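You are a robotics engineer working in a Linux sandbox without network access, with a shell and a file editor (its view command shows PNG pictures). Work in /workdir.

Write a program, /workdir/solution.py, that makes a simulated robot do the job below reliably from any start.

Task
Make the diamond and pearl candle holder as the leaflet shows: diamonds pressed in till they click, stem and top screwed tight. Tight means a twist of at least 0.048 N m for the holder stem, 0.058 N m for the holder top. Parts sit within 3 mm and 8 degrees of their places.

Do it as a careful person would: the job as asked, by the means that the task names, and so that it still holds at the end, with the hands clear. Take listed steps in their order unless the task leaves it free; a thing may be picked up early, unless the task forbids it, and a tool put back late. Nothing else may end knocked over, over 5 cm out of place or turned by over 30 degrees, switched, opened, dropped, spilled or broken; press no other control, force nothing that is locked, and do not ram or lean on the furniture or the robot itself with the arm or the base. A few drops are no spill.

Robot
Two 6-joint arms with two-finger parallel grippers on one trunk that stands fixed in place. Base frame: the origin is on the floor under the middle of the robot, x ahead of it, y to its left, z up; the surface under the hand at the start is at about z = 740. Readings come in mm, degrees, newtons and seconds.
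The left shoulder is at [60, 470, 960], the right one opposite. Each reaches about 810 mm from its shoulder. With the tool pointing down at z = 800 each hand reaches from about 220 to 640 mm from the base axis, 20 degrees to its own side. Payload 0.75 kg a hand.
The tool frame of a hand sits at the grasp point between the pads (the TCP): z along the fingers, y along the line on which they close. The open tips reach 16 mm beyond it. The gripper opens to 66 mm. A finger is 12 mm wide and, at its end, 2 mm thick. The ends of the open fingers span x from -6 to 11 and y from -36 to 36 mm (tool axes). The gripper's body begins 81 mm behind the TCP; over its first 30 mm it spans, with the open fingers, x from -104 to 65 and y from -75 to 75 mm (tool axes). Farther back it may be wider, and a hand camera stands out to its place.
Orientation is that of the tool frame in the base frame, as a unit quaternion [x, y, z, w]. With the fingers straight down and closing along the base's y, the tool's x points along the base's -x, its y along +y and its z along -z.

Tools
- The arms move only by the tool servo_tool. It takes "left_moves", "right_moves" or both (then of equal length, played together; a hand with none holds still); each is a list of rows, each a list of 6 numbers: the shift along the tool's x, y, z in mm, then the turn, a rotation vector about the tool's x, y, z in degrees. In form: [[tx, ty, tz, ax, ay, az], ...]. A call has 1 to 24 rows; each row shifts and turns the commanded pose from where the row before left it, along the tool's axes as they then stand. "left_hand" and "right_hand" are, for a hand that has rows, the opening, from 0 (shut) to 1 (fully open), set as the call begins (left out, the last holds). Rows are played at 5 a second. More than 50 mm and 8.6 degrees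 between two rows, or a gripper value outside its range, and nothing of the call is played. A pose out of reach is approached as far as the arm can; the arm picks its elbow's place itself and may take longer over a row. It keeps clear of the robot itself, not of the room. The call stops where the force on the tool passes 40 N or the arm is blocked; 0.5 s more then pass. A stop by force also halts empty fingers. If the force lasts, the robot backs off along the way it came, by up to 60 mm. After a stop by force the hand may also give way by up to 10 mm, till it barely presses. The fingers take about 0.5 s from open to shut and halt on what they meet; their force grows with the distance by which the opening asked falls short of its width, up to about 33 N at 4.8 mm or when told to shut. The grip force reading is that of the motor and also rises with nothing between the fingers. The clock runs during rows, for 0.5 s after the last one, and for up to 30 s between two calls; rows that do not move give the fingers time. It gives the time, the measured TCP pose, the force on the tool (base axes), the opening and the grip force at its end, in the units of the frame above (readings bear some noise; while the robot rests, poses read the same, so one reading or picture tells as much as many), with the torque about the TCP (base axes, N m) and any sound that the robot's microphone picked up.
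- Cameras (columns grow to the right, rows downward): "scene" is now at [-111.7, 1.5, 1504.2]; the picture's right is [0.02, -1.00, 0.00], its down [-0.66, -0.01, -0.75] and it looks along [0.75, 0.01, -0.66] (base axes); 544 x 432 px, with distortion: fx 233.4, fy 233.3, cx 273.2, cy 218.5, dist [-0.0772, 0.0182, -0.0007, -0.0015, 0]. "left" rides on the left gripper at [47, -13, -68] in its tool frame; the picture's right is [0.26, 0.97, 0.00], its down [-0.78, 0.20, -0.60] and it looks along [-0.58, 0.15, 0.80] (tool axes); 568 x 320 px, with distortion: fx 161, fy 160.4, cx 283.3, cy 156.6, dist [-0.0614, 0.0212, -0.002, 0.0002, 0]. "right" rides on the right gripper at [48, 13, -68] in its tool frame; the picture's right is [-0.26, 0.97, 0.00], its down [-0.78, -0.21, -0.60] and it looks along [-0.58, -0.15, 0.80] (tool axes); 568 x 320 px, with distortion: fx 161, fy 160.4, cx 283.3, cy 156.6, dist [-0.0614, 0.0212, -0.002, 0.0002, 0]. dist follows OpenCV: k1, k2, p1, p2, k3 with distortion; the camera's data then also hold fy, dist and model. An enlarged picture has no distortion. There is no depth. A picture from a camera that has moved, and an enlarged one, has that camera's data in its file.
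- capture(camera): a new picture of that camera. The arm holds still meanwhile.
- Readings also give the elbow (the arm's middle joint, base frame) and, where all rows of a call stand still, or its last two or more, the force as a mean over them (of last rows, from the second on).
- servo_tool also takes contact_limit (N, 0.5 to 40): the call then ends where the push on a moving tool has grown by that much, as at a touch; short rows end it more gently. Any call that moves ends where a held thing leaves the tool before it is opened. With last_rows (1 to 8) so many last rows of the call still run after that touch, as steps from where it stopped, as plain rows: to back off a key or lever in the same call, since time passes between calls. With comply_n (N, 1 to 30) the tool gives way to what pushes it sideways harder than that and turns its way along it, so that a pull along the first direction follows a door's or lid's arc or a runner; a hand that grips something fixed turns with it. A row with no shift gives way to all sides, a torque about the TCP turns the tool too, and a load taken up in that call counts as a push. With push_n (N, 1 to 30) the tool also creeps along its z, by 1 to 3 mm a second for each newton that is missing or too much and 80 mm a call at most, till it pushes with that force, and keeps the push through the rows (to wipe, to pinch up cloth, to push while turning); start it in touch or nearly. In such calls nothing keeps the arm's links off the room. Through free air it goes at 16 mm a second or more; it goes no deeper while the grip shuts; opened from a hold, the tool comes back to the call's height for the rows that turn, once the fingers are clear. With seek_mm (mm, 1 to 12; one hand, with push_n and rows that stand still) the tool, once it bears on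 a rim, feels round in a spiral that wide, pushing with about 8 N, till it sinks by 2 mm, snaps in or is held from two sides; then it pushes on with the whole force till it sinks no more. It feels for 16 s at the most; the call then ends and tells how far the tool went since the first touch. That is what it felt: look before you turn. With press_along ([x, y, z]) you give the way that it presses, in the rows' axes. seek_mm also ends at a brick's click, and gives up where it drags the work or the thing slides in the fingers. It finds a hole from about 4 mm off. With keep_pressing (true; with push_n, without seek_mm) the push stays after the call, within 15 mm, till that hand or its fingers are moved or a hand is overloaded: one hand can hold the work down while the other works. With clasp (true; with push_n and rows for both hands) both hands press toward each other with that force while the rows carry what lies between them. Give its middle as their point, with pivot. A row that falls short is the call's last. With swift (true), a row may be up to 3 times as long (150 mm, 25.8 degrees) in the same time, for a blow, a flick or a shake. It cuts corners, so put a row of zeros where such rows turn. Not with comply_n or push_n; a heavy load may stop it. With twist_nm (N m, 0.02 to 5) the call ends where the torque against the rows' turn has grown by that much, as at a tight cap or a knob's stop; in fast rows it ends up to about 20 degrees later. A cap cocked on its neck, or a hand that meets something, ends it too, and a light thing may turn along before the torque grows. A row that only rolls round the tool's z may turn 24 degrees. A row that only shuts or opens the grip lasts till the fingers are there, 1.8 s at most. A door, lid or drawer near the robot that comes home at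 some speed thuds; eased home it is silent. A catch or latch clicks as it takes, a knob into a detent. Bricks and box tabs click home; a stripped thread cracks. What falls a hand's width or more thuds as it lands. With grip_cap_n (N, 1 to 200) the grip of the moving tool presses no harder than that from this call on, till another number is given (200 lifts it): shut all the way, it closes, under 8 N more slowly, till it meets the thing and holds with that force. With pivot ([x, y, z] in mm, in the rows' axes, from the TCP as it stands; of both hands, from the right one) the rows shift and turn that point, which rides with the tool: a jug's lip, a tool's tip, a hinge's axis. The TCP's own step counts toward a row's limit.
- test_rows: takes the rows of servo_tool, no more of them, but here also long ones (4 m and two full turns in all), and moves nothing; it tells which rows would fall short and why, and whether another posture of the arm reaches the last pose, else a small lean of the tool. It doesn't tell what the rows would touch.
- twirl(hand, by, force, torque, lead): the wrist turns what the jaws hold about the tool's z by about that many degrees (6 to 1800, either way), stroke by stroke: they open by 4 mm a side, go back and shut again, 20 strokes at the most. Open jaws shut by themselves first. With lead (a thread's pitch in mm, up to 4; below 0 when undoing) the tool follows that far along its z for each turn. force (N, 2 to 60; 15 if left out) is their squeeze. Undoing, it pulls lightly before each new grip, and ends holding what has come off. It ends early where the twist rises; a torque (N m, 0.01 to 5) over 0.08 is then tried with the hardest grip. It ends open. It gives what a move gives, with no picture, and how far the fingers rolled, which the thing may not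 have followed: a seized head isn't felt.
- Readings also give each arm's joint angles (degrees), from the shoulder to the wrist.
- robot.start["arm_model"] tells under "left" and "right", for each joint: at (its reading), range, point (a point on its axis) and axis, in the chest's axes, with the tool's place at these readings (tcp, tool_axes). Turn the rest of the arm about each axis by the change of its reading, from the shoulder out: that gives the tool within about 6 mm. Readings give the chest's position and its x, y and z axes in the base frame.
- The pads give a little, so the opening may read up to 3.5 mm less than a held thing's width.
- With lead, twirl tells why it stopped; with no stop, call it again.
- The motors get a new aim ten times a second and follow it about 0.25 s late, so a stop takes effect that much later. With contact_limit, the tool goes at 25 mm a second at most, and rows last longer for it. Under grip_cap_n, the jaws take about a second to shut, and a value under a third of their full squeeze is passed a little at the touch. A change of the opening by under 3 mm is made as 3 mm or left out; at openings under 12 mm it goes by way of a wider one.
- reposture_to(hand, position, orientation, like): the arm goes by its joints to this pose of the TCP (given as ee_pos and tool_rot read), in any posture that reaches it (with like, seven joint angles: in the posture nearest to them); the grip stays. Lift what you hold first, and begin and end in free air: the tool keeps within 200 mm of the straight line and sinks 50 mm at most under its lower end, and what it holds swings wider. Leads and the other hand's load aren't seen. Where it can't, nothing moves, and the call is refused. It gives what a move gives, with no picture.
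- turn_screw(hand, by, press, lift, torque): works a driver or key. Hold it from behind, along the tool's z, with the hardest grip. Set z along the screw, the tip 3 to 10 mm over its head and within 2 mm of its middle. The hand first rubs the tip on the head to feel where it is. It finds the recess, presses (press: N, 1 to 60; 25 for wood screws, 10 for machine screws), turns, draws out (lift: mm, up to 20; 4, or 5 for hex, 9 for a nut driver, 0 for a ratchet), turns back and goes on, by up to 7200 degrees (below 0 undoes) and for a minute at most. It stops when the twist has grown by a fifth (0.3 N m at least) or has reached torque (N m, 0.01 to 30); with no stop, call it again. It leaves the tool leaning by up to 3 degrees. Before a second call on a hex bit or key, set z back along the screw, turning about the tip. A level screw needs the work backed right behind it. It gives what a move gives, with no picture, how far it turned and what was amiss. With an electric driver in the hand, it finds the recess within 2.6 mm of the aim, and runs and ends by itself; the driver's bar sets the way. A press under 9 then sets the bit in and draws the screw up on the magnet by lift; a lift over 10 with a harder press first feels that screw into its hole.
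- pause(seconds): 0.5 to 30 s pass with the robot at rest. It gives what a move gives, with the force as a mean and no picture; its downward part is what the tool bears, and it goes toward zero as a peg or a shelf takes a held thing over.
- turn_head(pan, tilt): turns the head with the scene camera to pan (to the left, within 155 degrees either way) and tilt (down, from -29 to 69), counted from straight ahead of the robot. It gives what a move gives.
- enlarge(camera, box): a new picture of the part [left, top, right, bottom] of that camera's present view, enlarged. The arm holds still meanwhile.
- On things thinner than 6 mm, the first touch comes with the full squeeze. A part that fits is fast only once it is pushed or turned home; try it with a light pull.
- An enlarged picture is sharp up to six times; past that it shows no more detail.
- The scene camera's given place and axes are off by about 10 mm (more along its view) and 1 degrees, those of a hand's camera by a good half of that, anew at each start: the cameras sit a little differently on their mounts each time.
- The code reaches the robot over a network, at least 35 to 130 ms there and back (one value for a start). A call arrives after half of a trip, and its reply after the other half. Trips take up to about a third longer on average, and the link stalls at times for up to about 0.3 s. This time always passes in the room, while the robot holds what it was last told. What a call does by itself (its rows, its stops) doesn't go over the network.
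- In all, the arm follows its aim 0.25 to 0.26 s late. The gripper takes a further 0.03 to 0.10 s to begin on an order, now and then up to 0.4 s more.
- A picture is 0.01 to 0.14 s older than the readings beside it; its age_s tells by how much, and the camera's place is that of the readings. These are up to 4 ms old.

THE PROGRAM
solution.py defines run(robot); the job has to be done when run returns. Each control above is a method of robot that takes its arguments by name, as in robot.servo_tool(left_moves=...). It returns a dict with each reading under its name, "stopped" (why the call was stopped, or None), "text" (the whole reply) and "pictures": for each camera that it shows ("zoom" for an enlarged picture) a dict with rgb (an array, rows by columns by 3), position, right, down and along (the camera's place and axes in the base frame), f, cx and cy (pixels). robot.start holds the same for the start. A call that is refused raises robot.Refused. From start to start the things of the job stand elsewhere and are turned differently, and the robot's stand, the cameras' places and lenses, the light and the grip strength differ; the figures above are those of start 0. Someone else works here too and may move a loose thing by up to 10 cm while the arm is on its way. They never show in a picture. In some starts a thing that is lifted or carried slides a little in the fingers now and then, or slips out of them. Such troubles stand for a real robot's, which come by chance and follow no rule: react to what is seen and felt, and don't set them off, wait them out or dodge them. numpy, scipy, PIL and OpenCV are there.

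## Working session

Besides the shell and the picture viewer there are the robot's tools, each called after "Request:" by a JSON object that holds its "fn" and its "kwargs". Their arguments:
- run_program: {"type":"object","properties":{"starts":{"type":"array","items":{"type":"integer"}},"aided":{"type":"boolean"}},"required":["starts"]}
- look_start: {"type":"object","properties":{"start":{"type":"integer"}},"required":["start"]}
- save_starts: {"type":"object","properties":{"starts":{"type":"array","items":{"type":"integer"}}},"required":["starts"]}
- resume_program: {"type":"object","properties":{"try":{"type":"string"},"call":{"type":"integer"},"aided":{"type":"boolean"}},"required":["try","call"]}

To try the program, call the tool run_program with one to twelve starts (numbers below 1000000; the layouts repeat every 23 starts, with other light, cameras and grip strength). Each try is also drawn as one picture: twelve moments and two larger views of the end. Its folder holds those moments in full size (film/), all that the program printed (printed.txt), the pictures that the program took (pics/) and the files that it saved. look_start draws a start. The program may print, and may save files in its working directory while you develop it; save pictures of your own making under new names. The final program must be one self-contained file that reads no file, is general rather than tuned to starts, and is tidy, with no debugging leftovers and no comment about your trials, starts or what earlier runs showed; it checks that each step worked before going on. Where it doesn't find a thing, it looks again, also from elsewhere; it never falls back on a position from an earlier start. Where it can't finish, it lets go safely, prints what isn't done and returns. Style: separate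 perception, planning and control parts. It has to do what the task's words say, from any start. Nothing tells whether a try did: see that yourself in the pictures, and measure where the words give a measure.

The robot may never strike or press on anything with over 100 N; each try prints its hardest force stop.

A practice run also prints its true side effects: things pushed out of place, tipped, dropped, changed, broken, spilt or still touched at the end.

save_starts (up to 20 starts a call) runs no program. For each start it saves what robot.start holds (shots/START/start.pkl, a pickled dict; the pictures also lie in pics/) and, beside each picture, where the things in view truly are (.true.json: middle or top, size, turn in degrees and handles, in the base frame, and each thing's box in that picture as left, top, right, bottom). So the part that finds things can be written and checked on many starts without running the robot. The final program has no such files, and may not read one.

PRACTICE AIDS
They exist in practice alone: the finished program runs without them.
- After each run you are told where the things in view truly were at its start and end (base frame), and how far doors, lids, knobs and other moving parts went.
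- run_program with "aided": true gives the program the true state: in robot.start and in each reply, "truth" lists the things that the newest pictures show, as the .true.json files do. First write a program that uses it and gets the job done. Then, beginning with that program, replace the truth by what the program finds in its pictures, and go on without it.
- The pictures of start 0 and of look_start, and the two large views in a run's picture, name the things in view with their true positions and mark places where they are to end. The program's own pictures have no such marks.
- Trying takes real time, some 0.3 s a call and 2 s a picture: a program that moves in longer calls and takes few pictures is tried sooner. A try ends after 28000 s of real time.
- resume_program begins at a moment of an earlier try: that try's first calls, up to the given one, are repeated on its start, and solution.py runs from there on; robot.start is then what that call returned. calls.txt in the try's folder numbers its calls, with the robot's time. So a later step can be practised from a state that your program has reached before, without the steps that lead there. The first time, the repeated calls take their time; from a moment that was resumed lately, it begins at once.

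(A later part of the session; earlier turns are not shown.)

```bash
cd /workdir; cat src/20_vision.py src/22_parts.py
```

```text
# ======================================================================================
# Perception: pictures and the fitting of shapes to their edges
# ======================================================================================


class View:
    """One picture with its lens and the pose `T` of its camera (x right, y down, z ahead)."""

    def __init__(self, picture, camera, tool=None, joints=None, gap=None):
        self.camera, self.tool, self.joints, self.gap = camera, tool, joints, gap
        self.rgb = np.asarray(picture["rgb"])
        self.height, self.width = self.rgb.shape[:2]
        self.focal = np.array([picture["f"], picture.get("fy", picture["f"])], float)
        self.centre = np.array([picture["cx"], picture["cy"]], float)
        self.distortion = np.array(picture.get("dist", np.zeros(5)), float)
        axes = np.array([picture["right"], picture["down"], picture["along"]], float).T
        self.stated = pose(Rotation.from_matrix(axes).as_matrix(), picture["position"])
        self.T = self.stated
        self.turn = np.eye(4)  # of the picture's axes from the camera's, where it has been redrawn
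        self.hand = None

    @cached_property
    def gray(self):
        return cv2.cvtColor(self.rgb, cv2.COLOR_RGB2GRAY).astype(np.float32)

    @cached_property
    def gradient(self):
        """The slope of the brightness, or where that is steeper of the pink and purple hue."""
        slopes = []
        for layer in (self.gray, self.rgb @ np.float32([0.3, -0.6, 0.3])):
            smooth = cv2.GaussianBlur(layer, (0, 0), 0.9)
            slopes.append(np.dstack([cv2.Sobel(smooth, cv2.CV_32F, *d, scale=1 / 8) for d in ((1, 0), (0, 1))]))
        light, hue = ((slope**2).sum(2, keepdims=True) for slope in slopes)
        return np.where(hue > np.maximum(light, 2.0), slopes[1], slopes[0])

    @cached_property
    def grain(self):
        """Size of the gradients that noise alone makes."""
        return max(float(np.percentile(np.linalg.norm(self.gradient, axis=2), 35)), 0.25)

    @cached_property
    def sharpness(self):
        """By how many grains an edge is steeper than its surroundings; small for shadows."""
        broad = cv2.GaussianBlur(self.gradient, (0, 0), 2.5)
        return (np.linalg.norm(self.gradient, axis=2) - 1.15 * np.linalg.norm(broad, axis=2)) / self.grain

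    @property
    def eye(self):
        return self.T[:3, 3]

    def project(self, points, T=None):
        T = self.T if T is None else T
        v = (np.asarray(points, float) - T[:3, 3]) @ T[:3, :3]
        depth = np.maximum(v[..., 2], 1.0)
        x, y = np.clip(v[..., 0] / depth, -3, 3), np.clip(v[..., 1] / depth, -3, 3)
        k1, k2, p1, p2, _ = self.distortion
        r = x * x + y * y
        k = 1 + k1 * r + k2 * r * r
        u = x * k + 2 * p1 * x * y + p2 * (r + 2 * x * x)
        w = y * k + p1 * (r + 2 * y * y) + 2 * p2 * x * y
        return np.stack([u, w], -1) * self.focal + self.centre

    def ray(self, pixel):
        """Direction in the base frame of a pixel of an enlarged picture."""
        flat = (np.asarray(pixel, float) - self.centre) / self.focal
        return unit(np.concatenate([flat, np.ones_like(flat[..., :1])], -1) @ self.T[:3, :3].T)

    def on_plane(self, pixel, height):
        ray = self.ray(pixel)
        return self.eye + ray * ((height - self.eye[2]) / ray[..., 2])[..., None]

    def scale(self, point):
        """Pixels per millimetre at a point."""
        return self.focal[0] / max((point - self.eye) @ self.T[:3, 2], 1.0)

    def contains(self, pixels, border=3):
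        u, v = pixels[..., 0], pixels[..., 1]
        return (u >= border) & (v >= border) & (u < self.width - border) & (v < self.height - border)

    def covered(self, points, margin=1.0, behind=True):
        """Which points the camera's own hand hides; with `behind`, also those that have it as backdrop."""
        if self.hand is None:
            return np.zeros(len(points), bool)
        eye, ends = transform(inverse(self.hand), self.eye), transform(inverse(self.hand), points)
        length = np.linalg.norm(ends - eye, axis=1)
        reach = np.full(len(ends), 125.0) if behind else np.minimum(length - 2 * margin - 1, 125.0)
        along = 25 + (reach[:, None] - 25) * np.linspace(0, 1, 40)
        samples = eye + unit(ends - eye)[:, None] * along[..., None]
        return finger_distance(samples, self.gap).min(1) < margin


def sample(image, pixels):
    """Image values at an array of fractional pixel positions."""
    flat = pixels.reshape(-1, pixels.shape[-2], 2).astype(np.float32)
    parts = [cv2.remap(image, flat[i:i + 30000], None, cv2.INTER_LINEAR) for i in range(0, len(flat), 30000)]
    return np.concatenate(parts).reshape(pixels.shape[:-1] + image.shape[2:])


def blobs(mask, least):
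    """The pixels (column, row) of each connected part of a mask that has at least so many, largest first."""
    count, labels, stats, _ = cv2.connectedComponentsWithStats(mask.astype(np.uint8))
    found = []
    for k in sorted(range(1, count), key=lambda k: -stats[k, 4]):
        left, top, width, height, area = stats[k]
        if area >= least:
            found.append(np.argwhere(labels[top:top + height, left:left + width] == k)[:, ::-1] + [left, top])
    return found


def disc(radius):
    size = 2 * int(round(radius)) + 1
    return cv2.getStructuringElement(cv2.MORPH_ELLIPSE, (size, size))


def opened(mask, radius):
    return cv2.morphologyEx(mask.astype(np.uint8), cv2.MORPH_OPEN, disc(radius)) > 0


def closed(mask, radius):
    return cv2.morphologyEx(mask.astype(np.uint8), cv2.MORPH_CLOSE, disc(radius)) > 0


def hull(view, points):
    return cv2.convexHull(np.rint(view.project(points)).astype(np.int32))


def silhouette(view, points):
    return cv2.fillConvexPoly(np.zeros((view.height, view.width), np.uint8), hull(view, points), 1) > 0


@dataclass
class Rim:
    """A circular edge about a body's z axis, seen from above (`face` 1), below (-1) or both (0)."""

    radius: float
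    height: float
    face: int = 0
    centre: tuple = (0.0, 0.0)
    contrast: int = 0


@dataclass
class Shape:
    """What a thing looks like: the outline of some convex solids and some rims inside it."""

    solids: list
    rims: list = field(default_factory=list)
    contrast: int = 0  # 1 where the outside is known to be the brighter side, -1 the darker
    spacing: float = 1.2

    def contour(self, view, T):
        """Edge points in the body's frame, their pixels, outward normals in the picture and contrasts."""
        eye = transform(inverse(T), view.eye)
        ahead = unit(-eye)
        plane = turn_onto(Z, ahead)[:, :2]

        def flatten(points):
            d = points - eye
            return 1000 * (d @ plane) / np.maximum(d @ ahead, 1.0)[:, None]

        hulls = []
        for corners in self.solids:
            flat = flatten(corners)
            order = cv2.convexHull(flat.astype(np.float32), returnPoints=False)[:, 0]
            hulls.append((corners[order], flat[order]))
        depths = [np.linalg.norm(corners.mean(0) - eye) for corners in self.solids]
        points, tangents, contrast = [], [], []
        for i, (corners, _) in enumerate(hulls):
            sides = np.roll(corners, -1, 0) - corners
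            ends = np.cumsum(np.linalg.norm(sides, axis=1))
            at = np.arange(self.spacing / 2, ends[-1], self.spacing)
            k = np.searchsorted(ends, at)
            P = corners[k] + sides[k] - unit(sides[k]) * (ends[k] - at)[:, None]
            keep = np.ones(len(P), bool)
            for j, (_, flat) in enumerate(hulls):
                if depths[j] < depths[i]:
                    keep &= ~inside_convex(flat, flatten(P))
            points.append(P[keep])
            tangents.append(unit(sides[k])[keep])
            contrast.append(np.full(keep.sum(), self.contrast))
        for rim in self.rims:
            above = 1 if eye[2] > rim.height else -1
            if rim.face * above >= 0:
                P = circle(rim.radius, rim.height, int(2 * np.pi * rim.radius / self.spacing), rim.centre)
                points.append(P)
                tangents.append(-above * unit(np.cross(Z, P - [*rim.centre, rim.height])))
                contrast.append(np.full(len(P), rim.contrast))
        points, tangents, contrast = np.vstack(points), np.vstack(tangents), np.concatenate(contrast)
        pixels = view.project(transform(T, points))
        along = unit(view.project(transform(T, points + 0.1 * tangents)) - pixels)
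        return Contour(points, pixels, np.c_[along[:, 1], -along[:, 0]], contrast)


def inside_convex(polygon, points):
    sides = np.roll(polygon, -1, 0) - polygon
    d = points[:, None] - polygon
    return (sides[:, 0] * d[..., 1] - sides[:, 1] * d[..., 0] > 0).all(1)


@dataclass
class Contour:
    points: np.ndarray
    pixels: np.ndarray
    normals: np.ndarray
    contrast: np.ndarray

    def __len__(self):
        return len(self.points)

    def where(self, keep):
        return Contour(self.points[keep], self.pixels[keep], self.normals[keep], self.contrast[keep])


def visible_contour(view, shape, T, hidden=None):
    contour = shape.contour(view, T)
    points = transform(T, contour.points)
    keep = view.contains(contour.pixels) & ~(hidden or View.covered)(view, points)
    return contour.where(keep)


def edge_strength(view, pixels, normals, contrast):
    """How clearly the picture changes across the given normals, in units of its grain."""
    g = sample(view.gradient, pixels)
    across = g[..., 0] * normals[..., 0] + g[..., 1] * normals[..., 1]
    along = g[..., 0] * normals[..., 1] - g[..., 1] * normals[..., 0]
    across = np.where(contrast == 0, np.abs(across), across * contrast)
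    return np.maximum(across - 1.2 * np.abs(along), 0) / view.grain


def saturate(strength, half=4.0):
    return strength**2 / (strength**2 + half**2)


def nearest_edges(view, contour, reach):
    """For each contour point the distance in pixels to the likeliest edge, and a weight for it."""
    step = max(0.5, reach / 24)
    offsets = np.arange(-reach - step, reach + 1.5 * step, step)
    pixels = contour.pixels[:, None] + offsets[:, None] * contour.normals[:, None]
    s = edge_strength(view, pixels, contour.normals[:, None], contour.contrast[:, None])
    s *= view.contains(pixels, 2)
    low, mid, high = s[:, :-2], s[:, 1:-1], s[:, 2:]
    merit = np.log1p(mid / 2) * ((mid >= low) & (mid > high)) * np.exp(-0.7 * (offsets[1:-1] / reach) ** 2)
    k, i = merit.argmax(1), np.arange(len(s))
    a, b, c = low[i, k], mid[i, k], high[i, k]
    distance = offsets[k + 1] + step * np.clip(0.5 * (a - c) / np.minimum(a - 2 * b + c, -1e-6), -1, 1)
    return distance, saturate(b) * (merit[i, k] > 0)


def nudged(T, step):
    """A pose turned about its origin (degrees, base axes) and shifted."""
    return pose(rotation(step[:3]) @ T[:3, :3], T[:3, 3] + step[3:])


def difference(T, origin):
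    """The step that `nudged` needs to take `origin` to `T`."""
    return np.r_[rotation_vector(T[:3, :3] @ origin[:3, :3].T), T[:3, 3] - origin[:3, 3]]


@dataclass
class Fit:
    T: np.ndarray
    support: float  # share of the visible contour that lies on an edge
    information: np.ndarray
    count: int

    @property
    def merit(self):
        """Grows with each edge point that is explained and falls with each that is missing."""
        return (self.support - 0.3) * self.count


LOOSE = (5, 5, 5, 20, 20, 20)


def fit_shape(views, shape, T, doubt, reaches=(3, 2, 1.2, 0.8), hidden=None, prior=None):
    """Moves a shape onto the edges in some views.

    `doubt` tells how far it may stray from `prior` (or `T`): a covariance, or the spreads of three angles
    and three distances, in base axes. `reaches` are the search distances, in mm, of the successive rounds.
    """
    prior = T if prior is None else prior
    doubt = np.asarray(doubt, float)
    stiffness = np.linalg.inv(doubt if doubt.ndim == 2 else np.diag(doubt**2))
    for reach in reaches:
        found = [edge_equations(view, shape, T, reach, hidden) for view in views]
        if not any(found):
            return Fit(T, 0.0, np.zeros((6, 6)), 0)
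        J, gap, clarity, tolerance, precision = map(np.concatenate, zip(*filter(None, found)))
        offset, step = difference(T, prior), np.zeros(6)
        for widen in (3, 2, 1.4, 1, 1):
            w = clarity * precision / (1 + ((gap - J @ step) / (widen * tolerance)) ** 2) ** 2
            information = (J.T * w) @ J
            step = np.linalg.solve(information + stiffness, (J.T * w) @ gap - stiffness @ offset)
        T = nudged(T, step)
    return Fit(T, float(np.mean(clarity * (np.abs(gap - J @ step) < 1.5 * tolerance))), information, len(gap))


def edge_equations(view, shape, T, reach, hidden):
    """For each contour point: how it moves with the pose, how far its edge lies, and what that is worth."""
    contour = visible_contour(view, shape, T, hidden)
    if len(contour) < 6:
        return None
    points = transform(T, contour.points)
    scale = view.scale(points.mean(0))
    gap, clarity = nearest_edges(view, contour, max(reach * scale, 2.0))
    slope = np.stack([((view.project(points + 0.05 * e) - contour.pixels) * contour.normals).sum(1) / 0.05
                      for e in (X, Y, Z)], 1)
    J = np.c_[np.radians(np.cross(points - T[:3, 3], slope)), slope]
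    tolerance = max(reach * scale / 3, 0.6)
    precision = 1 / max(0.25 * scale, 0.5, tolerance) ** 2
    return J, gap, clarity, np.full(len(gap), tolerance), np.full(len(gap), precision)


def locate(view, shape, T, doubt, finest, hidden=None):
    """Like `fit_shape` for a pose that is only roughly known: tries several starts and keeps the best."""
    values, vectors = np.linalg.eigh(doubt[3:, 3:])
    spread = math.sqrt(values.sum())
    starts = [np.zeros(6)]
    if spread > 3 * finest:
        for k in (1, 2):
            step = doubt[:, 3:] @ vectors[:, k] / math.sqrt(values[k])
            starts += [step * share for share in (-1.5, -0.7, 0.7, 1.5)]
    reaches = [finest * k for k in (16, 10, 6, 3.5) if finest * k < 4 * spread] + [2 * finest, 1.3 * finest, finest]
    fits = [fit_shape([view], shape, nudged(T, step), 9 * doubt, reaches, hidden, T) for step in starts]
    return max(fits, key=lambda fit: fit.support * min(fit.count, 60))


class EdgeMap:
    """A reduced picture that tells, for each of some directions, how near an edge of that direction runs."""

    DIRECTIONS = 12

    def __init__(self, view, shrink):
        self.view, self.shrink = view, shrink
        dx, dy = (np.clip(10 * view.gradient[..., k] / view.grain, -3e4, 3e4).astype(np.int16) for k in (0, 1))
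        rows, columns = np.nonzero((cv2.Canny(dx, dy, 22, 35, L2gradient=True) > 0) & (view.sharpness > 1.5))
        gradient = view.gradient[rows, columns]
        maps = np.zeros((self.DIRECTIONS, int(view.height * shrink) + 2, int(view.width * shrink) + 2), np.float32)
        at = self.direction(gradient), *self.cells(np.c_[rows, columns]).T
        np.maximum.at(maps, at, saturate(view.sharpness[rows, columns], 3.0))
        maps = np.maximum(maps, 0.8 * np.maximum(np.roll(maps, 1, 0), np.roll(maps, -1, 0)))
        for layer in maps:
            near = cv2.dilate(layer, np.ones((3, 3)))
            layer[:] = np.maximum.reduce([layer, 0.85 * near, 0.45 * cv2.dilate(near, disc(1))])
        self.maps = maps - 0.1 - cv2.blur(maps.mean(0), (7, 7))
        for end in finger_ends(view.gap) if view.hand is not None else ():
            self.erase(cv2.dilate(silhouette(view, transform(view.hand, end)).astype(np.uint8), disc(3)))

    def direction(self, normals):
        return np.rint(np.arctan2(normals[:, 1], normals[:, 0]) / np.pi * self.DIRECTIONS).astype(int) % self.DIRECTIONS

    def cells(self, pixels):
        return np.rint(pixels * self.shrink).astype(int)

    def erase(self, mask):
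        """Makes some pixels count neither for nor against a match."""
        rows, columns = self.cells(np.argwhere(mask)).T
        self.maps[:, rows, columns] = 0

    def scores(self, contour, moves):
        """The mean match of a contour after each of some moves, in pixels."""
        moves = self.cells(moves)
        low, size = moves.min(0), np.ptp(moves, axis=0) + 1
        corners = self.cells(contour.pixels) + low
        total = np.zeros(size[::-1], np.float32)
        for (x, y), direction in zip(corners.tolist(), self.direction(contour.normals).tolist()):
            left, top = max(-x, 0), max(-y, 0)
            patch = self.maps[direction, y + top:max(y + size[1], 0), x + left:max(x + size[0], 0)]
            total[top:top + patch.shape[0], left:left + patch.shape[1]] += patch
        return total[moves[:, 1] - low[1], moves[:, 0] - low[0]] / max(len(contour), 1)


def match_shape(edge_maps, shape, poses, shifts):
    """For each pose the shift, out of many, that suits the edges best: (score, share, pose), best first."""
    found, moves = [], {}
    for T in poses:
        total, count = np.zeros(len(shifts), np.float32), 0
        for edges in edge_maps:
            view, key = edges.view, (edges, *T[:3, 3].round(-1))
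            if key not in moves:
                moves[key] = view.project(T[:3, 3] + shifts) - view.project(T[:3, 3])
            contour = shape.contour(view, T)
            total += edges.scores(contour.where(slice(None, None, len(contour) // 120 + 1)), moves[key]) * len(contour)
            count += len(contour)
        found.append((float(total.max()), float(total.max()) / count, shifted(T, shifts[total.argmax()])))
    return sorted(found, key=lambda match: -match[0])


# ======================================================================================
# The things of the job
# ======================================================================================


@dataclass(eq=False)
class Stand:
    name: str
    half: tuple

    @cached_property
    def shape(self):
        x, y, z = self.half
        return Shape([box((-x, x), (-y, y), (0, 2 * z))], contrast=1, spacing=4.0)

    def solid(self, T):
        return Solid(shifted(T, Z * self.half[2]), self.half)


DIAMOND_STAND = Stand("diamond stand", (84.65, 79.65, 7.5))
PEARL_STAND = Stand("pearl stand", (99.6, 99.6, 6.0))
STANDS = (DIAMOND_STAND, PEARL_STAND)
STAND_HOLES = box((-55, -5, 5, 55), (-52, 0, 52), (15,))  # of the diamond stand, whichever way round it is


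@dataclass(eq=False)
class Kind:
    """A kind of part: a body of revolution whose z axis points up in the finished holder."""

    name: str
    shape: Shape
    bulk: list
    rests: tuple  # tilts of its axis in which it stays on a table
    leans: tuple  # other tilts in which it may be found
    width: float  # the opening that the fingers read when they hold it
    grips: tuple  # where to hold it, best first: a height on its axis and a depth along the tool's z
    slant: float  # how far the hand may lean to mount it
    squeeze: float = 200.0
    hue: str = ""
    two_ended: bool = False
    ball: bool = False
    clear: bool = False  # only the first of its solids hides what is behind it

    @cached_property
    def spheres(self):
        return np.vstack([solid.spheres() for solid in self.bulk])

    @cached_property
    def radius(self):
        return float((np.linalg.norm(self.spheres[:, :3], axis=1) + self.spheres[:, 3]).max())

    def height(self, tilt):
        """Of its origin over the plane on which it lies with that tilt."""
        return float((self.spheres[:, 3] - self.spheres[:, :3] @ heading(0, tilt)).max())

    def orientations(self, step):
        """Ways in which it may lie, so close together that its far end moves by about `step` between them."""
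        if self is FOOT:
            return [rotation(Z * spin) for spin in np.arange(0, 60, math.degrees(step / RING))]
        return [turn_onto(Z, heading(azimuth, tilt)) for tilt in self.rests + self.leans
                for azimuth in np.linspace(0, 360, 1 + int(2 * np.pi * self.radius * heading(0, tilt)[0] / step), False)]


RING = 31.0
SOCKETS = circle(RING, 0, 6)[:, :2]
PEARL_PROFILE = [(12 * math.cos(a), 12 * math.sin(a)) for a in np.linspace(-1.03, 1.03, 11)]

FOOT = Kind(
    "holder foot",
    Shape([lathe([(49.6, 0), (49.6, 7)], 48)],
          [Rim(r, 17.5, 1, tuple(c)) for c in SOCKETS for r in (8.8, 6.5)] + [Rim(8.8, 17.5, 1), Rim(5.4, 17.5, 1)],
          spacing=1.5),
    [rod(49.6, 0, 7)] + [rod(8.8, 7, 17.5, centre=c) for c in [(0, 0), *SOCKETS]],
    rests=(0,), leans=(), width=16.6, grips=((14.5, 12.5),), slant=0)
DIAMOND = Kind(
    "diamond",
    Shape([lathe([(5.5, 9.85), (9.7, 7.3), (11, 4.5), (11, -2.85), (7.95, -6.5), (3.75, -11)], 10),
           lathe([(3.5, -11), (3.5, -16.4), (2.9, -17)], 16)], [Rim(2.9, -17, -1)], spacing=0.7),
    [rod(10.6, -9.4, 9.9, 8.5), rod(3.5, -17, -8)],
    rests=(63, 90, 180), leans=(0, 30, 115, 140), width=20.0, grips=((0.8, 8), (0.8, 10), (0.8, 11.5)), slant=34,
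    ball=True)
STEM = Kind(
    "holder stem",
    Shape([lathe([(9.05, -37), (9.05, -27.1)], 24), lathe([(3.9, -27.1), (3.9, 43.5), (2.9, 44.5)], 16)],
          [Rim(9.05, -27.1, 1), Rim(2.9, 44.5, 1)], spacing=1.0),
    [rod(3.9, -44.5, 44.5), rod(9, -37, -27)],
    rests=(94,), leans=(0, 80, 105), width=6.7, grips=((24, 8), (24, 12), (10, 12.5)), slant=66)
WHITE_PEARL = Kind(
    "white pearl",
    Shape([lathe(PEARL_PROFILE)], [Rim(5.8, 10.3, 1), Rim(5.8, -10.3, -1)], spacing=0.8),
    [rod(11.7, -10.3, 10.3, 9)],
    rests=(0, 67, 90), leans=(22, 45), width=21.8, grips=((0, 8), (0, 10), (0, 11.5)), slant=32, hue="cream",
    two_ended=True, ball=True)
PINK_PEARL = replace(WHITE_PEARL, name="pink pearl", hue="pink")
TOP = Kind(
    "holder top",
    Shape([lathe([(23, -3.7), (23, 23.5)], 40)],
          [Rim(23, 23.5, 1), Rim(20.6, 23.5, 1), Rim(20.6, -5.5, 1), Rim(26.4, -3.7, 1), Rim(8.2, -10.7, 1),
           Rim(4.25, -10.7, 1)]),
    [rod(8.3, -24, -7), rod(26.4, -7, -3.7), rod(23, -4, 24)],
    rests=(0, 45, 97, 180), leans=(20, 65), width=45.1, grips=((14, 6), (14, 10), (10, 10)), slant=30, squeeze=15,
    clear=True)
BAND = Kind(
    "pearl band",
    Shape([lathe([(25.8, -6.5), (28.3, -4.5), (28.3, 4.5), (25.8, 6.5)], 40)],
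          [Rim(23.7, 6.5, 1), Rim(23.7, -6.5, 1), Rim(23.7, 6.5, -1), Rim(23.7, -6.5, -1)]),
    [rod(28.3, -6.7, 6.7, bore=23.7)],
    rests=(0,), leans=(10, 20, 30, 90), width=55.9, grips=((0, 9), (0, 10.5), (0, 12)), slant=22, squeeze=12,
    hue="cream", two_ended=True)
CANDLE = Kind(
    "candle",
    Shape([lathe([(17.2, -19.75), (18, -19), (18, 19), (17.2, 19.75)], 40), lathe([(1.5, 21), (4, 26), (0.6, 35)], 12)],
          [Rim(17.2, 19.75, 1), Rim(17.2, -19.75, -1)], spacing=1.0),
    [rod(18, -19.75, 19.75), rod(4, 19, 35)],
    rests=(0, 90), leans=(20, 70, 110), width=34.8, grips=((16, 12), (8, 10), (0, 10)), slant=22, squeeze=12,
    hue="purple")


@dataclass(eq=False)
class Part:
    kind: Kind
    T: np.ndarray

    @property
    def position(self):
        return self.T[:3, 3]

    @property
    def axis(self):
        return self.T[:3, 2]

    def moved(self, T):
        return Part(self.kind, T @ self.T)

    def solids(self, padding=0.0):
        return [solid.moved(self.T, padding) for solid in self.kind.bulk]

    def screens(self):
        """The solids that hide what is behind them."""
        return self.solids()[:1 if self.kind.clear else None]

    def spheres(self):
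        return np.c_[transform(self.T, self.kind.spheres[:, :3]), self.kind.spheres[:, 3]]

    def outline(self, margin=0.0):
        """Points whose convex hull holds the part."""
        spheres = self.spheres()
        return np.vstack([spheres[:, :3] + way * (spheres[:, 3:] + margin) for way in (X, Y, Z, -X, -Y, -Z)])


@dataclass(eq=False)
class Seat(Part):
    """A part's place in the foot's frame."""

    mouth: float  # height at which the part's lower end first meets the holder
    proud: float  # how far above its place the part is let go

    @property
    def entry(self):
        """How far above its place the part first meets the holder."""
        return self.mouth + self.kind.height(0) - self.T[2, 3]


DIAMOND_SEATS = [Seat(DIAMOND, pose(position=(*centre, 26.5)), 17.5, 1.3) for centre in SOCKETS]
STEM_SEAT, *PEARL_SEATS, TOP_SEAT, BAND_SEAT, CANDLE_SEAT = (
    Seat(kind, pose(position=Z * height), mouth, proud) for kind, height, mouth, proud in (
        (STEM, 54.2, 17.5, 3.8),
        (WHITE_PEARL, 38.0, 99.0, 1.5),
        (PINK_PEARL, 59.0, 99.0, 1.5),
        (WHITE_PEARL, 80.0, 99.0, 1.5),
        (TOP, 114.0, 99.0, 4.0),
        (BAND, 117.0, 138.0, 1.5),
        (CANDLE, 129.75, 138.0, 1.2),
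    ))
SEATS = [*DIAMOND_SEATS, STEM_SEAT, *PEARL_SEATS, TOP_SEAT, BAND_SEAT, CANDLE_SEAT]  # in the leaflet's order


@dataclass
class Thread:
    """How a part is screwed on."""

    grip: np.ndarray  # where its origin lies in the tool's frame
    gap: float  # the opening between strokes
    squeeze: float
    push: float  # keeps the foot from turning along
    seated: float  # the twist, in N m, that shows that it has run home
    tight: float  # the twist with which it is then tightened
    extra: float  # degrees of a last turn, for good measure


THREADS = {
    STEM: Thread(np.array([PAD_MIDDLE, 0, 21]), 26, 200, 12, 0.05, 0.06, 25),
    TOP: Thread(np.array([0.0, 0, 21]), 60, 20, 10, 0.05, 0.09, 6),
}
PITCH = 1.25


@dataclass
class Scene:
    """What is known to be on the table."""

    stands: dict
    walls: list
    foot: Part = None
    mounted: list = field(default_factory=list)
    loose: list = field(default_factory=list)
    pegs: list = field(default_factory=list)
    dismissed: list = field(default_factory=list)  # parts that a closer look did not bear out

    def holder(self):
        return [self.foot] + [seat.moved(self.foot.T) for seat in self.mounted] if self.foot else []

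    def solids(self, without=()):
        parts = [part for part in self.loose if part not in without]
        holder = [] if self.foot in without else self.holder()
        return (self.walls + self.pegs + [stand.solid(T) for stand, T in self.stands.items()]
                + [solid for part in parts for solid in part.solids(3.0)]
                + [solid for part in holder for solid in part.solids()])

    def level(self, point):
        """Height of the table or stand under a point."""
        tops = [TABLE + 2 * stand.half[2] for stand, T in self.stands.items()
                if np.all(np.abs(transform(inverse(T), point)[:2]) < stand.half[:2])]
        return max(tops, default=TABLE)

    def free_seats(self, kind):
        return [seat for seat in SEATS if seat.kind is kind and seat not in self.mounted]
```

```bash
cd /workdir; cat src/25_calibration.py src/30_survey.py src/35_closeups.py
```

```text
# ======================================================================================
# Perception: where the hands and cameras truly are
# ======================================================================================


@dataclass
class Unknown:
    value: np.ndarray
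    spread: np.ndarray

    def __post_init__(self):
        self.value, self.spread = np.array(self.value, float), np.array(self.spread, float)
        self.mean = self.value.copy()


@dataclass
class Sighting:
    view: View
    mark: object  # the key of a landmark, or None for the camera's own hand
    seen: np.ndarray  # its pose in the camera's frame
    root: np.ndarray  # square root of the information
    slopes: dict = None


class Calibration:
    """Finds the joints' offsets and the cameras' mounts from sightings of fingers and landmarks."""

    JOINT_SPREAD = (1.5, 0.6, 0.6, 4.0, 2.0, 4.0)
    BEND_SPREAD = (1e-3, 0.02, 0.04, 0.2, 0.2, 1e-3)
    VIEW_NOISE = (0.1,) * 3 + (0.25,) * 3

    def __init__(self, start):
        self.kinematics, self.mounts, self.sightings = {}, {}, []
        self.unknowns = {("mount", "scene"): Unknown(np.zeros(6), (1.2,) * 3 + (12.0,) * 3)}
        for side in SIDES:
            self.kinematics[side] = Kinematics(start["arm_model"][side], np.array([0, 0, CHEST]))
            self.mounts[side] = inverse(read_pose(start, side)) @ View(start["pictures"][side], side).stated
            self.unknowns["offsets", side] = Unknown(np.zeros(6), self.JOINT_SPREAD)
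            self.unknowns["bend", side] = Unknown(np.zeros(6), self.BEND_SPREAD)
            self.unknowns["mount", side] = Unknown(np.zeros(6), (0.7,) * 3 + (6.0,) * 3)
        self.solve()

    def joint_errors(self, side, q):
        """True joint angles less their readings."""
        bend = self.unknowns["bend", side].value
        return self.unknowns["offsets", side].value + bend * self.kinematics[side].loads(q)

    def true_pose(self, side, T, q):
        k = self.kinematics[side]
        return k.forward(q + self.joint_errors(side, q)) @ inverse(k.forward(q)) @ T

    def mount(self, camera):
        """Pose of a hand's camera in the tool frame; for the scene camera, relative to its stated pose."""
        step = self.unknowns["mount", camera].value
        return self.mounts.get(camera, np.eye(4)) @ pose(rotation(step[:3]), step[3:])

    def place(self, view):
        """Gives a view the best known poses of its camera and hand."""
        if view.camera == "scene":
            view.T = view.stated @ self.mount("scene") @ view.turn
        else:
            tool = pose(view.stated[:3, :3] @ self.mounts[view.camera][:3, :3].T, view.tool)
            view.hand = self.true_pose(view.camera, tool, view.joints)
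            view.T = view.hand @ self.mount(view.camera)
        return view

    def add_landmark(self, T, spread=(30.0, 30.0, 10.0)):
        """Registers a thing that stands flat on the table and returns its key."""
        mark = ("landmark", len(self.unknowns))
        self.unknowns[mark] = Unknown((T[0, 3], T[1, 3], azimuth_of(T[:3, 0])), spread)
        self.solve(0)
        return mark

    def landmark(self, mark):
        return flat_pose(*self.unknowns[mark].value)

    def sighting(self, view, mark, T, root=np.eye(6)):
        sighting = Sighting(view, mark, inverse(view.T) @ T, root, {})
        keys = [(kind, view.camera) for kind in (("mount", "offsets", "bend") if mark else ("mount",))] + [mark]
        level = self.residual(sighting)
        for key in filter(self.unknowns.__contains__, keys):
            value, columns = self.unknowns[key].value, []
            for i in range(len(value)):
                value[i] += 0.01
                columns.append((self.residual(sighting) - level) / 0.01)
                value[i] -= 0.01
            sighting.slopes[key] = np.array(columns).T
        self.place(view)
        return sighting

    def residual(self, sighting):
        view = self.place(sighting.view)
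        expected = self.landmark(sighting.mark) if sighting.mark else view.hand
        return sighting.root @ difference(view.T @ sighting.seen, expected)

    def jacobian(self, sighting):
        J = np.zeros((6, len(self.covariance)))
        for key, slope in sighting.slopes.items():
            J[:, self.slots[key]] = slope
        return J

    def view_noise(self, view, T):
        """Covariance that a thing's seen pose owes to the camera's unsteadiness."""
        lever = np.eye(6)
        lever[3:, :3] = np.radians(np.cross(np.eye(3), T[:3, 3] - view.eye)).T
        return lever @ np.diag(np.square(self.VIEW_NOISE)) @ lever.T

    def doubt(self, view, mark):
        """Covariance of where a landmark, or the hand, will appear to be in a view."""
        T = self.landmark(mark) if mark else view.hand
        J = self.jacobian(self.sighting(view, mark, T))
        return J @ self.covariance @ J.T + self.view_noise(view, T)

    def add(self, view, mark, fit):
        noise = self.view_noise(view, fit.T) * (1.0 if mark else 0.25)
        information = fit.information @ np.linalg.inv(np.eye(6) + noise @ fit.information)
        values, vectors = np.linalg.eigh((information + information.T) / 2)
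        root = np.sqrt(np.maximum(values, 0))[:, None] * vectors.T
        self.sightings.append(self.sighting(view, mark, fit.T, root))
        self.solve()

    def solve(self, rounds=3):
        ends = np.cumsum([len(u.value) for u in self.unknowns.values()])
        self.slots = {key: slice(end - len(u.value), end) for (key, u), end in zip(self.unknowns.items(), ends)}
        spread = np.concatenate([u.spread for u in self.unknowns.values()])
        self.covariance = np.diag(spread**2)
        for k in range(max(rounds, 1)):
            normal = np.diag(spread**-2)
            pull = normal @ np.concatenate([u.mean - u.value for u in self.unknowns.values()])
            for sighting in self.sightings:
                J, r = self.jacobian(sighting), self.residual(sighting)
                fresh = k == 0 and rounds > 0 and sighting is self.sightings[-1]
                weight = 1.0 if fresh else 1 / (1 + r @ r / 25)
                normal += weight * J.T @ J
                pull -= weight * J.T @ r
            self.covariance = np.linalg.inv(normal)
            for key, unknown in self.unknowns.items():
                unknown.value += (self.covariance @ pull)[self.slots[key]]


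# ======================================================================================
# Perception: the whole table, from the head's camera
# ======================================================================================

WORK_AREA = ((240.0, 800.0), (-590.0, 590.0))
TILES = [box((x - 140, x + 140), (y - 155, y + 155), (TABLE + 10,)) for x in (350, 610) for y in (420, 140, -140, -420)]
MAP_SCALE = 1.25  # pixels per millimetre of the table
LEAST_SHARE = 0.11  # of an outline that has to match for a closer look to be worth while


def overhead(whole, tiles):
    """Joins the head camera's pictures into one that looks straight down from the same eye."""
    (near, far), (right, left) = WORK_AREA
    x, y, z = whole.eye
    rows, columns = int((far - near) * MAP_SCALE), int((left - right) * MAP_SCALE)
    view = View({"rgb": np.zeros((rows, columns, 3), np.uint8), "position": whole.eye, "right": -Y, "down": -X,
                 "along": -Z, "f": (z - TABLE) * MAP_SCALE, "cx": (left - y) * MAP_SCALE,
                 "cy": (far - x) * MAP_SCALE}, "scene")
    view.stated, view.turn = whole.stated, inverse(whole.T) @ view.T
    points = view.on_plane(np.dstack(np.meshgrid(np.arange(columns), np.arange(rows))), TABLE).astype(np.float32)
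    base = sample(whole.rgb, whole.project(points)).astype(np.float32)
    total, weight = 1e-3 * base, np.full((rows, columns, 1), 1e-3, np.float32)
    for tile in tiles:
        pixels = tile.project(points)
        border = np.minimum(pixels - 2, [tile.width - 3, tile.height - 3] - pixels).min(2)
        inside = border > 0
        colours = sample(tile.rgb, pixels)[inside].astype(np.float32)
        share = np.minimum(border[inside], 40)[:, None] ** 2 / 400
        total[inside] += share * colours * np.median(base[inside] / np.maximum(colours, 1), 0)
        weight[inside] += share
    view.rgb = np.clip(total / weight, 0, 255).astype(np.uint8)
    return view


def find_stands(view):
    """The fits of the two dark stands, by kind, as far as they are seen."""
    found = {}
    for darkness in (0.42, 0.33, 0.52):
        for pixels in blobs(opened(view.gray < darkness * np.median(view.gray), 6), 12000 * MAP_SCALE**2):
            centre, _, angle = cv2.minAreaRect(view.on_plane(pixels, TABLE + 7)[:, :2].astype(np.float32))
            options = [(fit_shape([view], kind.shape, flat_pose(*centre, angle + turn), (1.5, 1.5, 5, 15, 15, 15),
                                  (10, 6, 4, 2.5, 1.5)), kind) for kind in STANDS for turn in (0, 90)]
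            fit, kind = max(options, key=lambda option: option[0].support - abs(option[0].T[2, 3] - TABLE) / 150)
            if fit.support > (found[kind].support if kind in found else 0.5):
                found[kind] = fit
        if len(found) == len(STANDS):
            break
    return found


def balanced(view):
    """The picture in units of the table's colour, smoothed a little."""
    rgb = cv2.GaussianBlur(view.rgb, (0, 0), 0.8).astype(np.float32)
    table = view.gray[::4, ::4] > 0.6 * np.percentile(view.gray, 80)
    return rgb / np.median(rgb[::4, ::4][table], 0)


def hue_masks(view):
    red, green, blue = cv2.split(balanced(view) + 0.02)
    return {
        "purple": (blue > 1.17 * green) & (red > 1.05 * green) & (blue > 0.55),
        "pink": (red > 1.3 * green) & (red > 1.1 * blue) & (blue > 0.85 * green) & (red > 0.45),
        "cream": (red > np.where(red > 1.04 * blue, 0.9, 1.2)) & (red < 1.2 * green) & (blue > 0.7 * red),
        "tan": (red > 1.45 * blue) & (green > 1.15 * blue) & (red > 0.5),
    }


def find_leaflet(view):
    """A box that holds the leaflet, or None."""
    red, _, blue = cv2.split(balanced(view))
    paper = opened(closed(red > np.where(red > 1.07 * blue, 1.05, 1.4), 6), 9)
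    pieces = [pixels for pixels in blobs(paper, 900 * MAP_SCALE**2) if pixels[:, 1].min() < 10]
    if not pieces:
        return None
    corners = view.on_plane(cv2.convexHull(np.vstack(pieces).astype(np.int32))[:, 0], TABLE)
    yaw = min(np.arange(-40, 40, 0.5), key=lambda yaw: (corners.mean(0) - corners).dot(heading(yaw)).max())
    depth, across = corners @ heading(yaw), corners @ heading(yaw + 90)
    edge = across[depth < depth.min() + 25]
    middle = heading(yaw) * (depth.min() + 97) + heading(yaw + 90) * (edge.min() + edge.max()) / 2
    return Solid(shifted(flat_pose(*middle[:2], yaw), Z * 150), (100, max(np.ptp(edge) / 2, 420 - np.ptp(edge) / 2) + 12, 150))


class Search:
    """Looks for parts in one wide picture, striking out whatever it has accounted for."""

    def __init__(self, view, scene):
        self.view, self.scene, self.hues = view, scene, hue_masks(view)
        self.scale = view.scale(view.on_plane(np.array([view.width, view.height]) / 2, TABLE))
        self.edges = EdgeMap(view, min(MAP_SCALE / self.scale, 1.0))
        self.open, self.matches = np.ones((view.height, view.width), bool), {}
        for wall in scene.walls:
            self.strike(silhouette(view, transform(wall.T, box(*[(-h, h) for h in wall.half]))))
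        outlines = np.zeros((view.height, view.width), np.uint8)
        for stand, T in scene.stands.items():
            seen = fit_shape([view], stand.shape, T, (0.3, 0.3, 1, 5, 5, 1), (5, 3, 2)).T
            corners = transform(seen, stand.shape.solids[0])
            cv2.polylines(outlines, [hull(view, corners), hull(view, corners[1::2])], True, 1, int(5 * self.scale))
        self.edges.erase(outlines > 0)
        sharp = (view.sharpness > 3.6) & (outlines == 0)
        self.busy = closed(sharp | self.hues["purple"] | self.hues["pink"], 9 * self.scale)

    def strike(self, mask):
        self.open &= ~mask
        self.edges.erase(mask)
        self.matches = {key: found for key, found in self.matches.items()
                        if not any(mask[inside].any() for _, _, inside in found)}

    def account_for(self, part):
        pieces = [part.outline(1.5)] if part.kind is not STEM else [
            transform(part.T, corners * [1.4, 1.4, 1.02]) for corners in STEM.shape.solids]
        for points in pieces:
            self.strike(silhouette(self.view, points))

    def best(self, kind):
        """The likeliest place of a part of some kind: how well it matches there, and the part."""
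        found, mask = [], self.busy & self.open
        for pixels in blobs(opened(mask, 30 * self.scale) if kind is FOOT else mask, 3 * kind.radius * self.scale**2):
            if kind.hue:
                pixels = pixels[self.hues[kind.hue][pixels[:, 1], pixels[:, 0]]]
            if len(pixels) > 40 * self.scale**2 and np.ptp(pixels, axis=0).max() > kind.radius * self.scale:
                key = kind, pixels.tobytes()
                self.matches[key] = self.matches.get(key) or self.match(kind, pixels)
                found += self.matches[key]
        found = [match for match in found if not any(
            other.kind is kind and np.linalg.norm(other.position - match[1].position) < 12 for other in self.scene.dismissed)]
        return max(found, key=lambda match: match[0], default=(0.0, None))[:2]

    def match(self, kind, pixels):
        view, found = self.view, []
        places = view.on_plane(pixels, TABLE + min(kind.radius, 20))
        middle, span = (places.min(0) + places.max(0)) / 2, np.ptp(places, axis=0) / 2
        span = np.full(2, 18.0) if kind is FOOT else span + (6 if kind.ball else 0.3 * kind.radius)
        shifts = box(*[np.arange(-s, s, 1 / MAP_SCALE) for s in span[:2]], (0,))
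        poses = [pose(R, view.on_plane(view.project(middle), TABLE + kind.height(angle_between(R[:, 2], Z))))
                 for R in kind.orientations({FOOT: 4, STEM: 8}.get(kind, 18))]
        matches = match_shape([self.edges], kind.shape, poses, shifts)
        for _, share, T in matches[:2] + [match for match in matches[2:] if match[2][2, 2] > 0.99][:1]:
            pixel, upright = view.project(T[:3, 3]), T[2, 2] > 0.99
            level = self.scene.level(view.on_plane(pixel, T[2, 3] + 12))
            if upright and kind in (DIAMOND, STEM):
                level, share = max(level - 7.5, TABLE), share * (1.5 if kind is STEM and level > TABLE else 1)
            T = pose(T[:3, :3], view.on_plane(pixel, T[2, 3] + level - TABLE))
            part = Part(kind, fit_shape([view], kind.shape, T, (3, 3, 3, 3, 3, 0.5), (3, 2, 1.5), self.struck).T)
            inside = np.nonzero(silhouette(view, part.outline()))
            if len(inside[0]):
                hue = self.hues[kind.hue][inside].mean() / (0.6 if kind.ball else 0.2) if kind.hue else 1.0
                found.append((share * min(hue, 1.0) * self.open[inside].mean(), part, inside))
        return found

    def struck(self, view, points):
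        pixels = np.clip(np.rint(view.project(points)).astype(int), 0, [view.width - 1, view.height - 1])
        return ~self.open[pixels[:, 1], pixels[:, 0]]

    def loose_parts(self):
        """The parts that are not yet mounted, the surest of each kind first."""
        for part in self.scene.holder():
            self.account_for(part)
        parts = []
        for kind in (CANDLE, PINK_PEARL, BAND, TOP, STEM, WHITE_PEARL, DIAMOND):
            for _ in self.scene.free_seats(kind):
                share, part = self.best(kind)
                trace("  found", kind.name, round(share, 2), part and part.position)
                if share < LEAST_SHARE:
                    break
                parts.append(part)
                self.account_for(part)
        return parts

    def pegs(self):
        spots = [self.view.on_plane(pixels.mean(0), TABLE + 17)
                 for pixels in blobs(self.hues["tan"] & self.open, 20 * self.scale**2)]
        return [rod(5.5, TABLE, TABLE + 20.5, centre=spot[:2]) for spot in spots if self.scene.level(spot) > TABLE]


# ======================================================================================
# Perception: exact poses, from the hands' cameras
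# ======================================================================================


def edge_maps(views, point, cell):
    return [EdgeMap(view, min(1 / (cell * view.scale(point)), 1.0)) for view in views]


def grid(span, step):
    return np.arange(-round(span / step), round(span / step) + 1) * step


def spins(kind):
    """Turns about its own axis after which a part looks different."""
    return [pose(rotation(Z * spin)) for spin in ((0, 9, 18, 27) if kind is DIAMOND else (0,))]


def blocked(eye, points, solids):
    """Which points some solids hide."""
    length = np.linalg.norm(eye - points, axis=1)
    rays, hidden = (eye - points) / length[:, None], np.zeros(len(points), bool)
    for solid in solids:
        size = math.hypot(solid.half[0], solid.half[2]) + solid.padding + 1
        offset = solid.T[:3, 3] - points
        along = (offset * rays).sum(1)
        near = np.nonzero((offset**2).sum(1) - along**2 < size**2)[0]
        steps = np.clip(along[near, None] + grid(size, 2.5), 0.5, length[near, None])
        samples = points[near, None] + rays[near, None] * steps[..., None]
        hidden[near] |= (solid.distance(samples.reshape(-1, 3)).reshape(steps.shape) < 1.0).any(1)
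    return hidden


@dataclass
class Group:
    """The shape of some parts that are joined, as far as they and other parts leave it in sight."""

    parts: list
    others: list

    def contour(self, view, T):
        eye, pieces = transform(inverse(T), view.eye), []
        for part in self.parts:
            contour = part.kind.shape.contour(view, T @ part.T)
            contour.points = transform(part.T, contour.points)
            screens = [solid for other in self.parts + self.others if other is not part for solid in other.screens()]
            pieces.append(contour.where(~blocked(eye, contour.points, screens)))
        return Contour(*map(np.concatenate, zip(*[vars(piece).values() for piece in pieces])))


def measure_part(views, part, scene, span=13.0):
    """The fit of a part that is only roughly placed, from views in different directions."""
    kind, cell = part.kind, float(np.clip(part.kind.radius / 30, 0.55, 1.0))
    orientations = kind.orientations(max(4.2, kind.radius / 7))
    heights = grid(12, 1.0) if len(views) > 1 else (0,)
    shifts = box(grid(span, cell * 1.3), grid(span, cell * 1.3), heights)
    lowest = TABLE + min(map(kind.height, kind.rests)) - 3
    shifts = shifts[part.position[2] + shifts[:, 2] > min(lowest, part.position[2] - 1)]
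    matches = match_shape(edge_maps(views, part.position, cell), kind.shape,
                          [pose(R, part.position) for R in orientations], shifts)
    starts, turning = [T for score, _, T in matches[:3] if score >= 0.93 * matches[0][0]] or [matches[0][2]], 10.0
    holes = transform(scene.stands[DIAMOND_STAND], STAND_HOLES)
    if kind in (DIAMOND, STEM) and np.linalg.norm((holes - starts[0][:3, 3])[:, :2], axis=1).min() < 4:
        starts, turning = [next(T for _, _, T in matches if T[2, 2] > 0.99)], 0.3
    doubt = (turning, turning, 10, 3, 3, 3) if kind is not FOOT else (0.1, 0.1, 5, 3, 3, 3)
    reaches = np.array([3, 2, 1.3, 1]) * cell
    return max((fit_shape(views, kind.shape, T @ spin, doubt, reaches) for T in starts for spin in spins(kind)),
               key=lambda fit: fit.merit)


def is_pink(view, part):
    red, green, _ = np.median(view.rgb[silhouette(view, part.outline(-3))], axis=0)
    return red > 1.28 * green


def confirm_part(view, part, others=(), spread=1.5):
    """The fit of a part that is expected at a certain pose."""
    shape = Group([Part(part.kind, np.eye(4))], [other.moved(inverse(part.T)) for other in others])
    shifts = box(grid(2.5 * spread, 0.6), grid(2.5 * spread, 0.6), (0,))
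    T = match_shape(edge_maps([view], part.position, 0.6), shape, [part.T], shifts)[0][2]
    doubt = (1, 1, 8, spread, spread, 0.5)
    return max((fit_shape([view], shape, T @ spin, doubt, (1.5, 1, 0.7), prior=part.T @ spin) for spin in spins(part.kind)),
               key=lambda fit: fit.merit)


def measure_held(view, held):
    """The fit, in the tool's frame, of a part between the fingers, which may have slid or swung there."""
    kind, pads = held.kind, pose(position=(PAD_MIDDLE, 0, 9))
    poses = [view.hand @ pads @ pose(rotation(Y * swing)) @ inverse(pads) @ held.T for swing in grid(18, 3)]
    expected, R = view.hand @ held.T, view.hand[:3, :3]
    shifts = np.vstack([unit([1, 0, 0.55]) * slide + Y * side for slide in grid(8, 0.5) for side in grid(1, 0.5)])
    matches = match_shape(edge_maps([view], expected[:3, 3], 0.6), kind.shape, poses, shifts @ R.T)
    start = max(matches, key=lambda m: m[0] - 0.005 * abs(m[0]) * angle_between(m[2][:3, 2], expected[:3, 2]))[2]
    sideways = 8.0 if kind.ball else 2.0
    doubt = np.zeros((6, 6))
    doubt[:3, :3] = R @ np.diag([sideways, 6.0, sideways]) ** 2 @ R.T + 64 * np.outer(start[:3, 2], start[:3, 2])
    doubt[3:, 3:] = R @ np.diag([2.5, 0.6 if kind.ball else 1.0, 2.5]) ** 2 @ R.T
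    fit = max((fit_shape([view], kind.shape, T @ spin, doubt, (2, 1.3, 0.9, 0.6, 0.5))
               for T in (start, expected) for spin in spins(kind)), key=lambda fit: fit.merit)
    return replace(fit, T=inverse(view.hand) @ fit.T)


def measure_holder(view, scene, others=(), span=6.0):
    """The fit of the foot, from all that is mounted on it but the diamonds."""
    T = scene.foot.T
    solid, glassy = ([seat for seat in scene.mounted if (seat.kind is DIAMOND) == which] for which in (False, True))
    shape = Group([Part(FOOT, np.eye(4))] + solid, glassy + [other.moved(inverse(T)) for other in others])
    poses = [T @ pose(rotation(Z * turn)) for turn in grid(1.5 * span, 3)]
    start = match_shape(edge_maps([view], T[:3, 3], 0.8), shape, poses, box(grid(span, 0.8), grid(span, 0.8), (0,)))[0][2]
    start[2, 3] = TABLE
    return fit_shape([view], shape, start, (0.01, 0.01, 3, 3, 3, 0.8), (2, 1.4, 1, 0.7))
```

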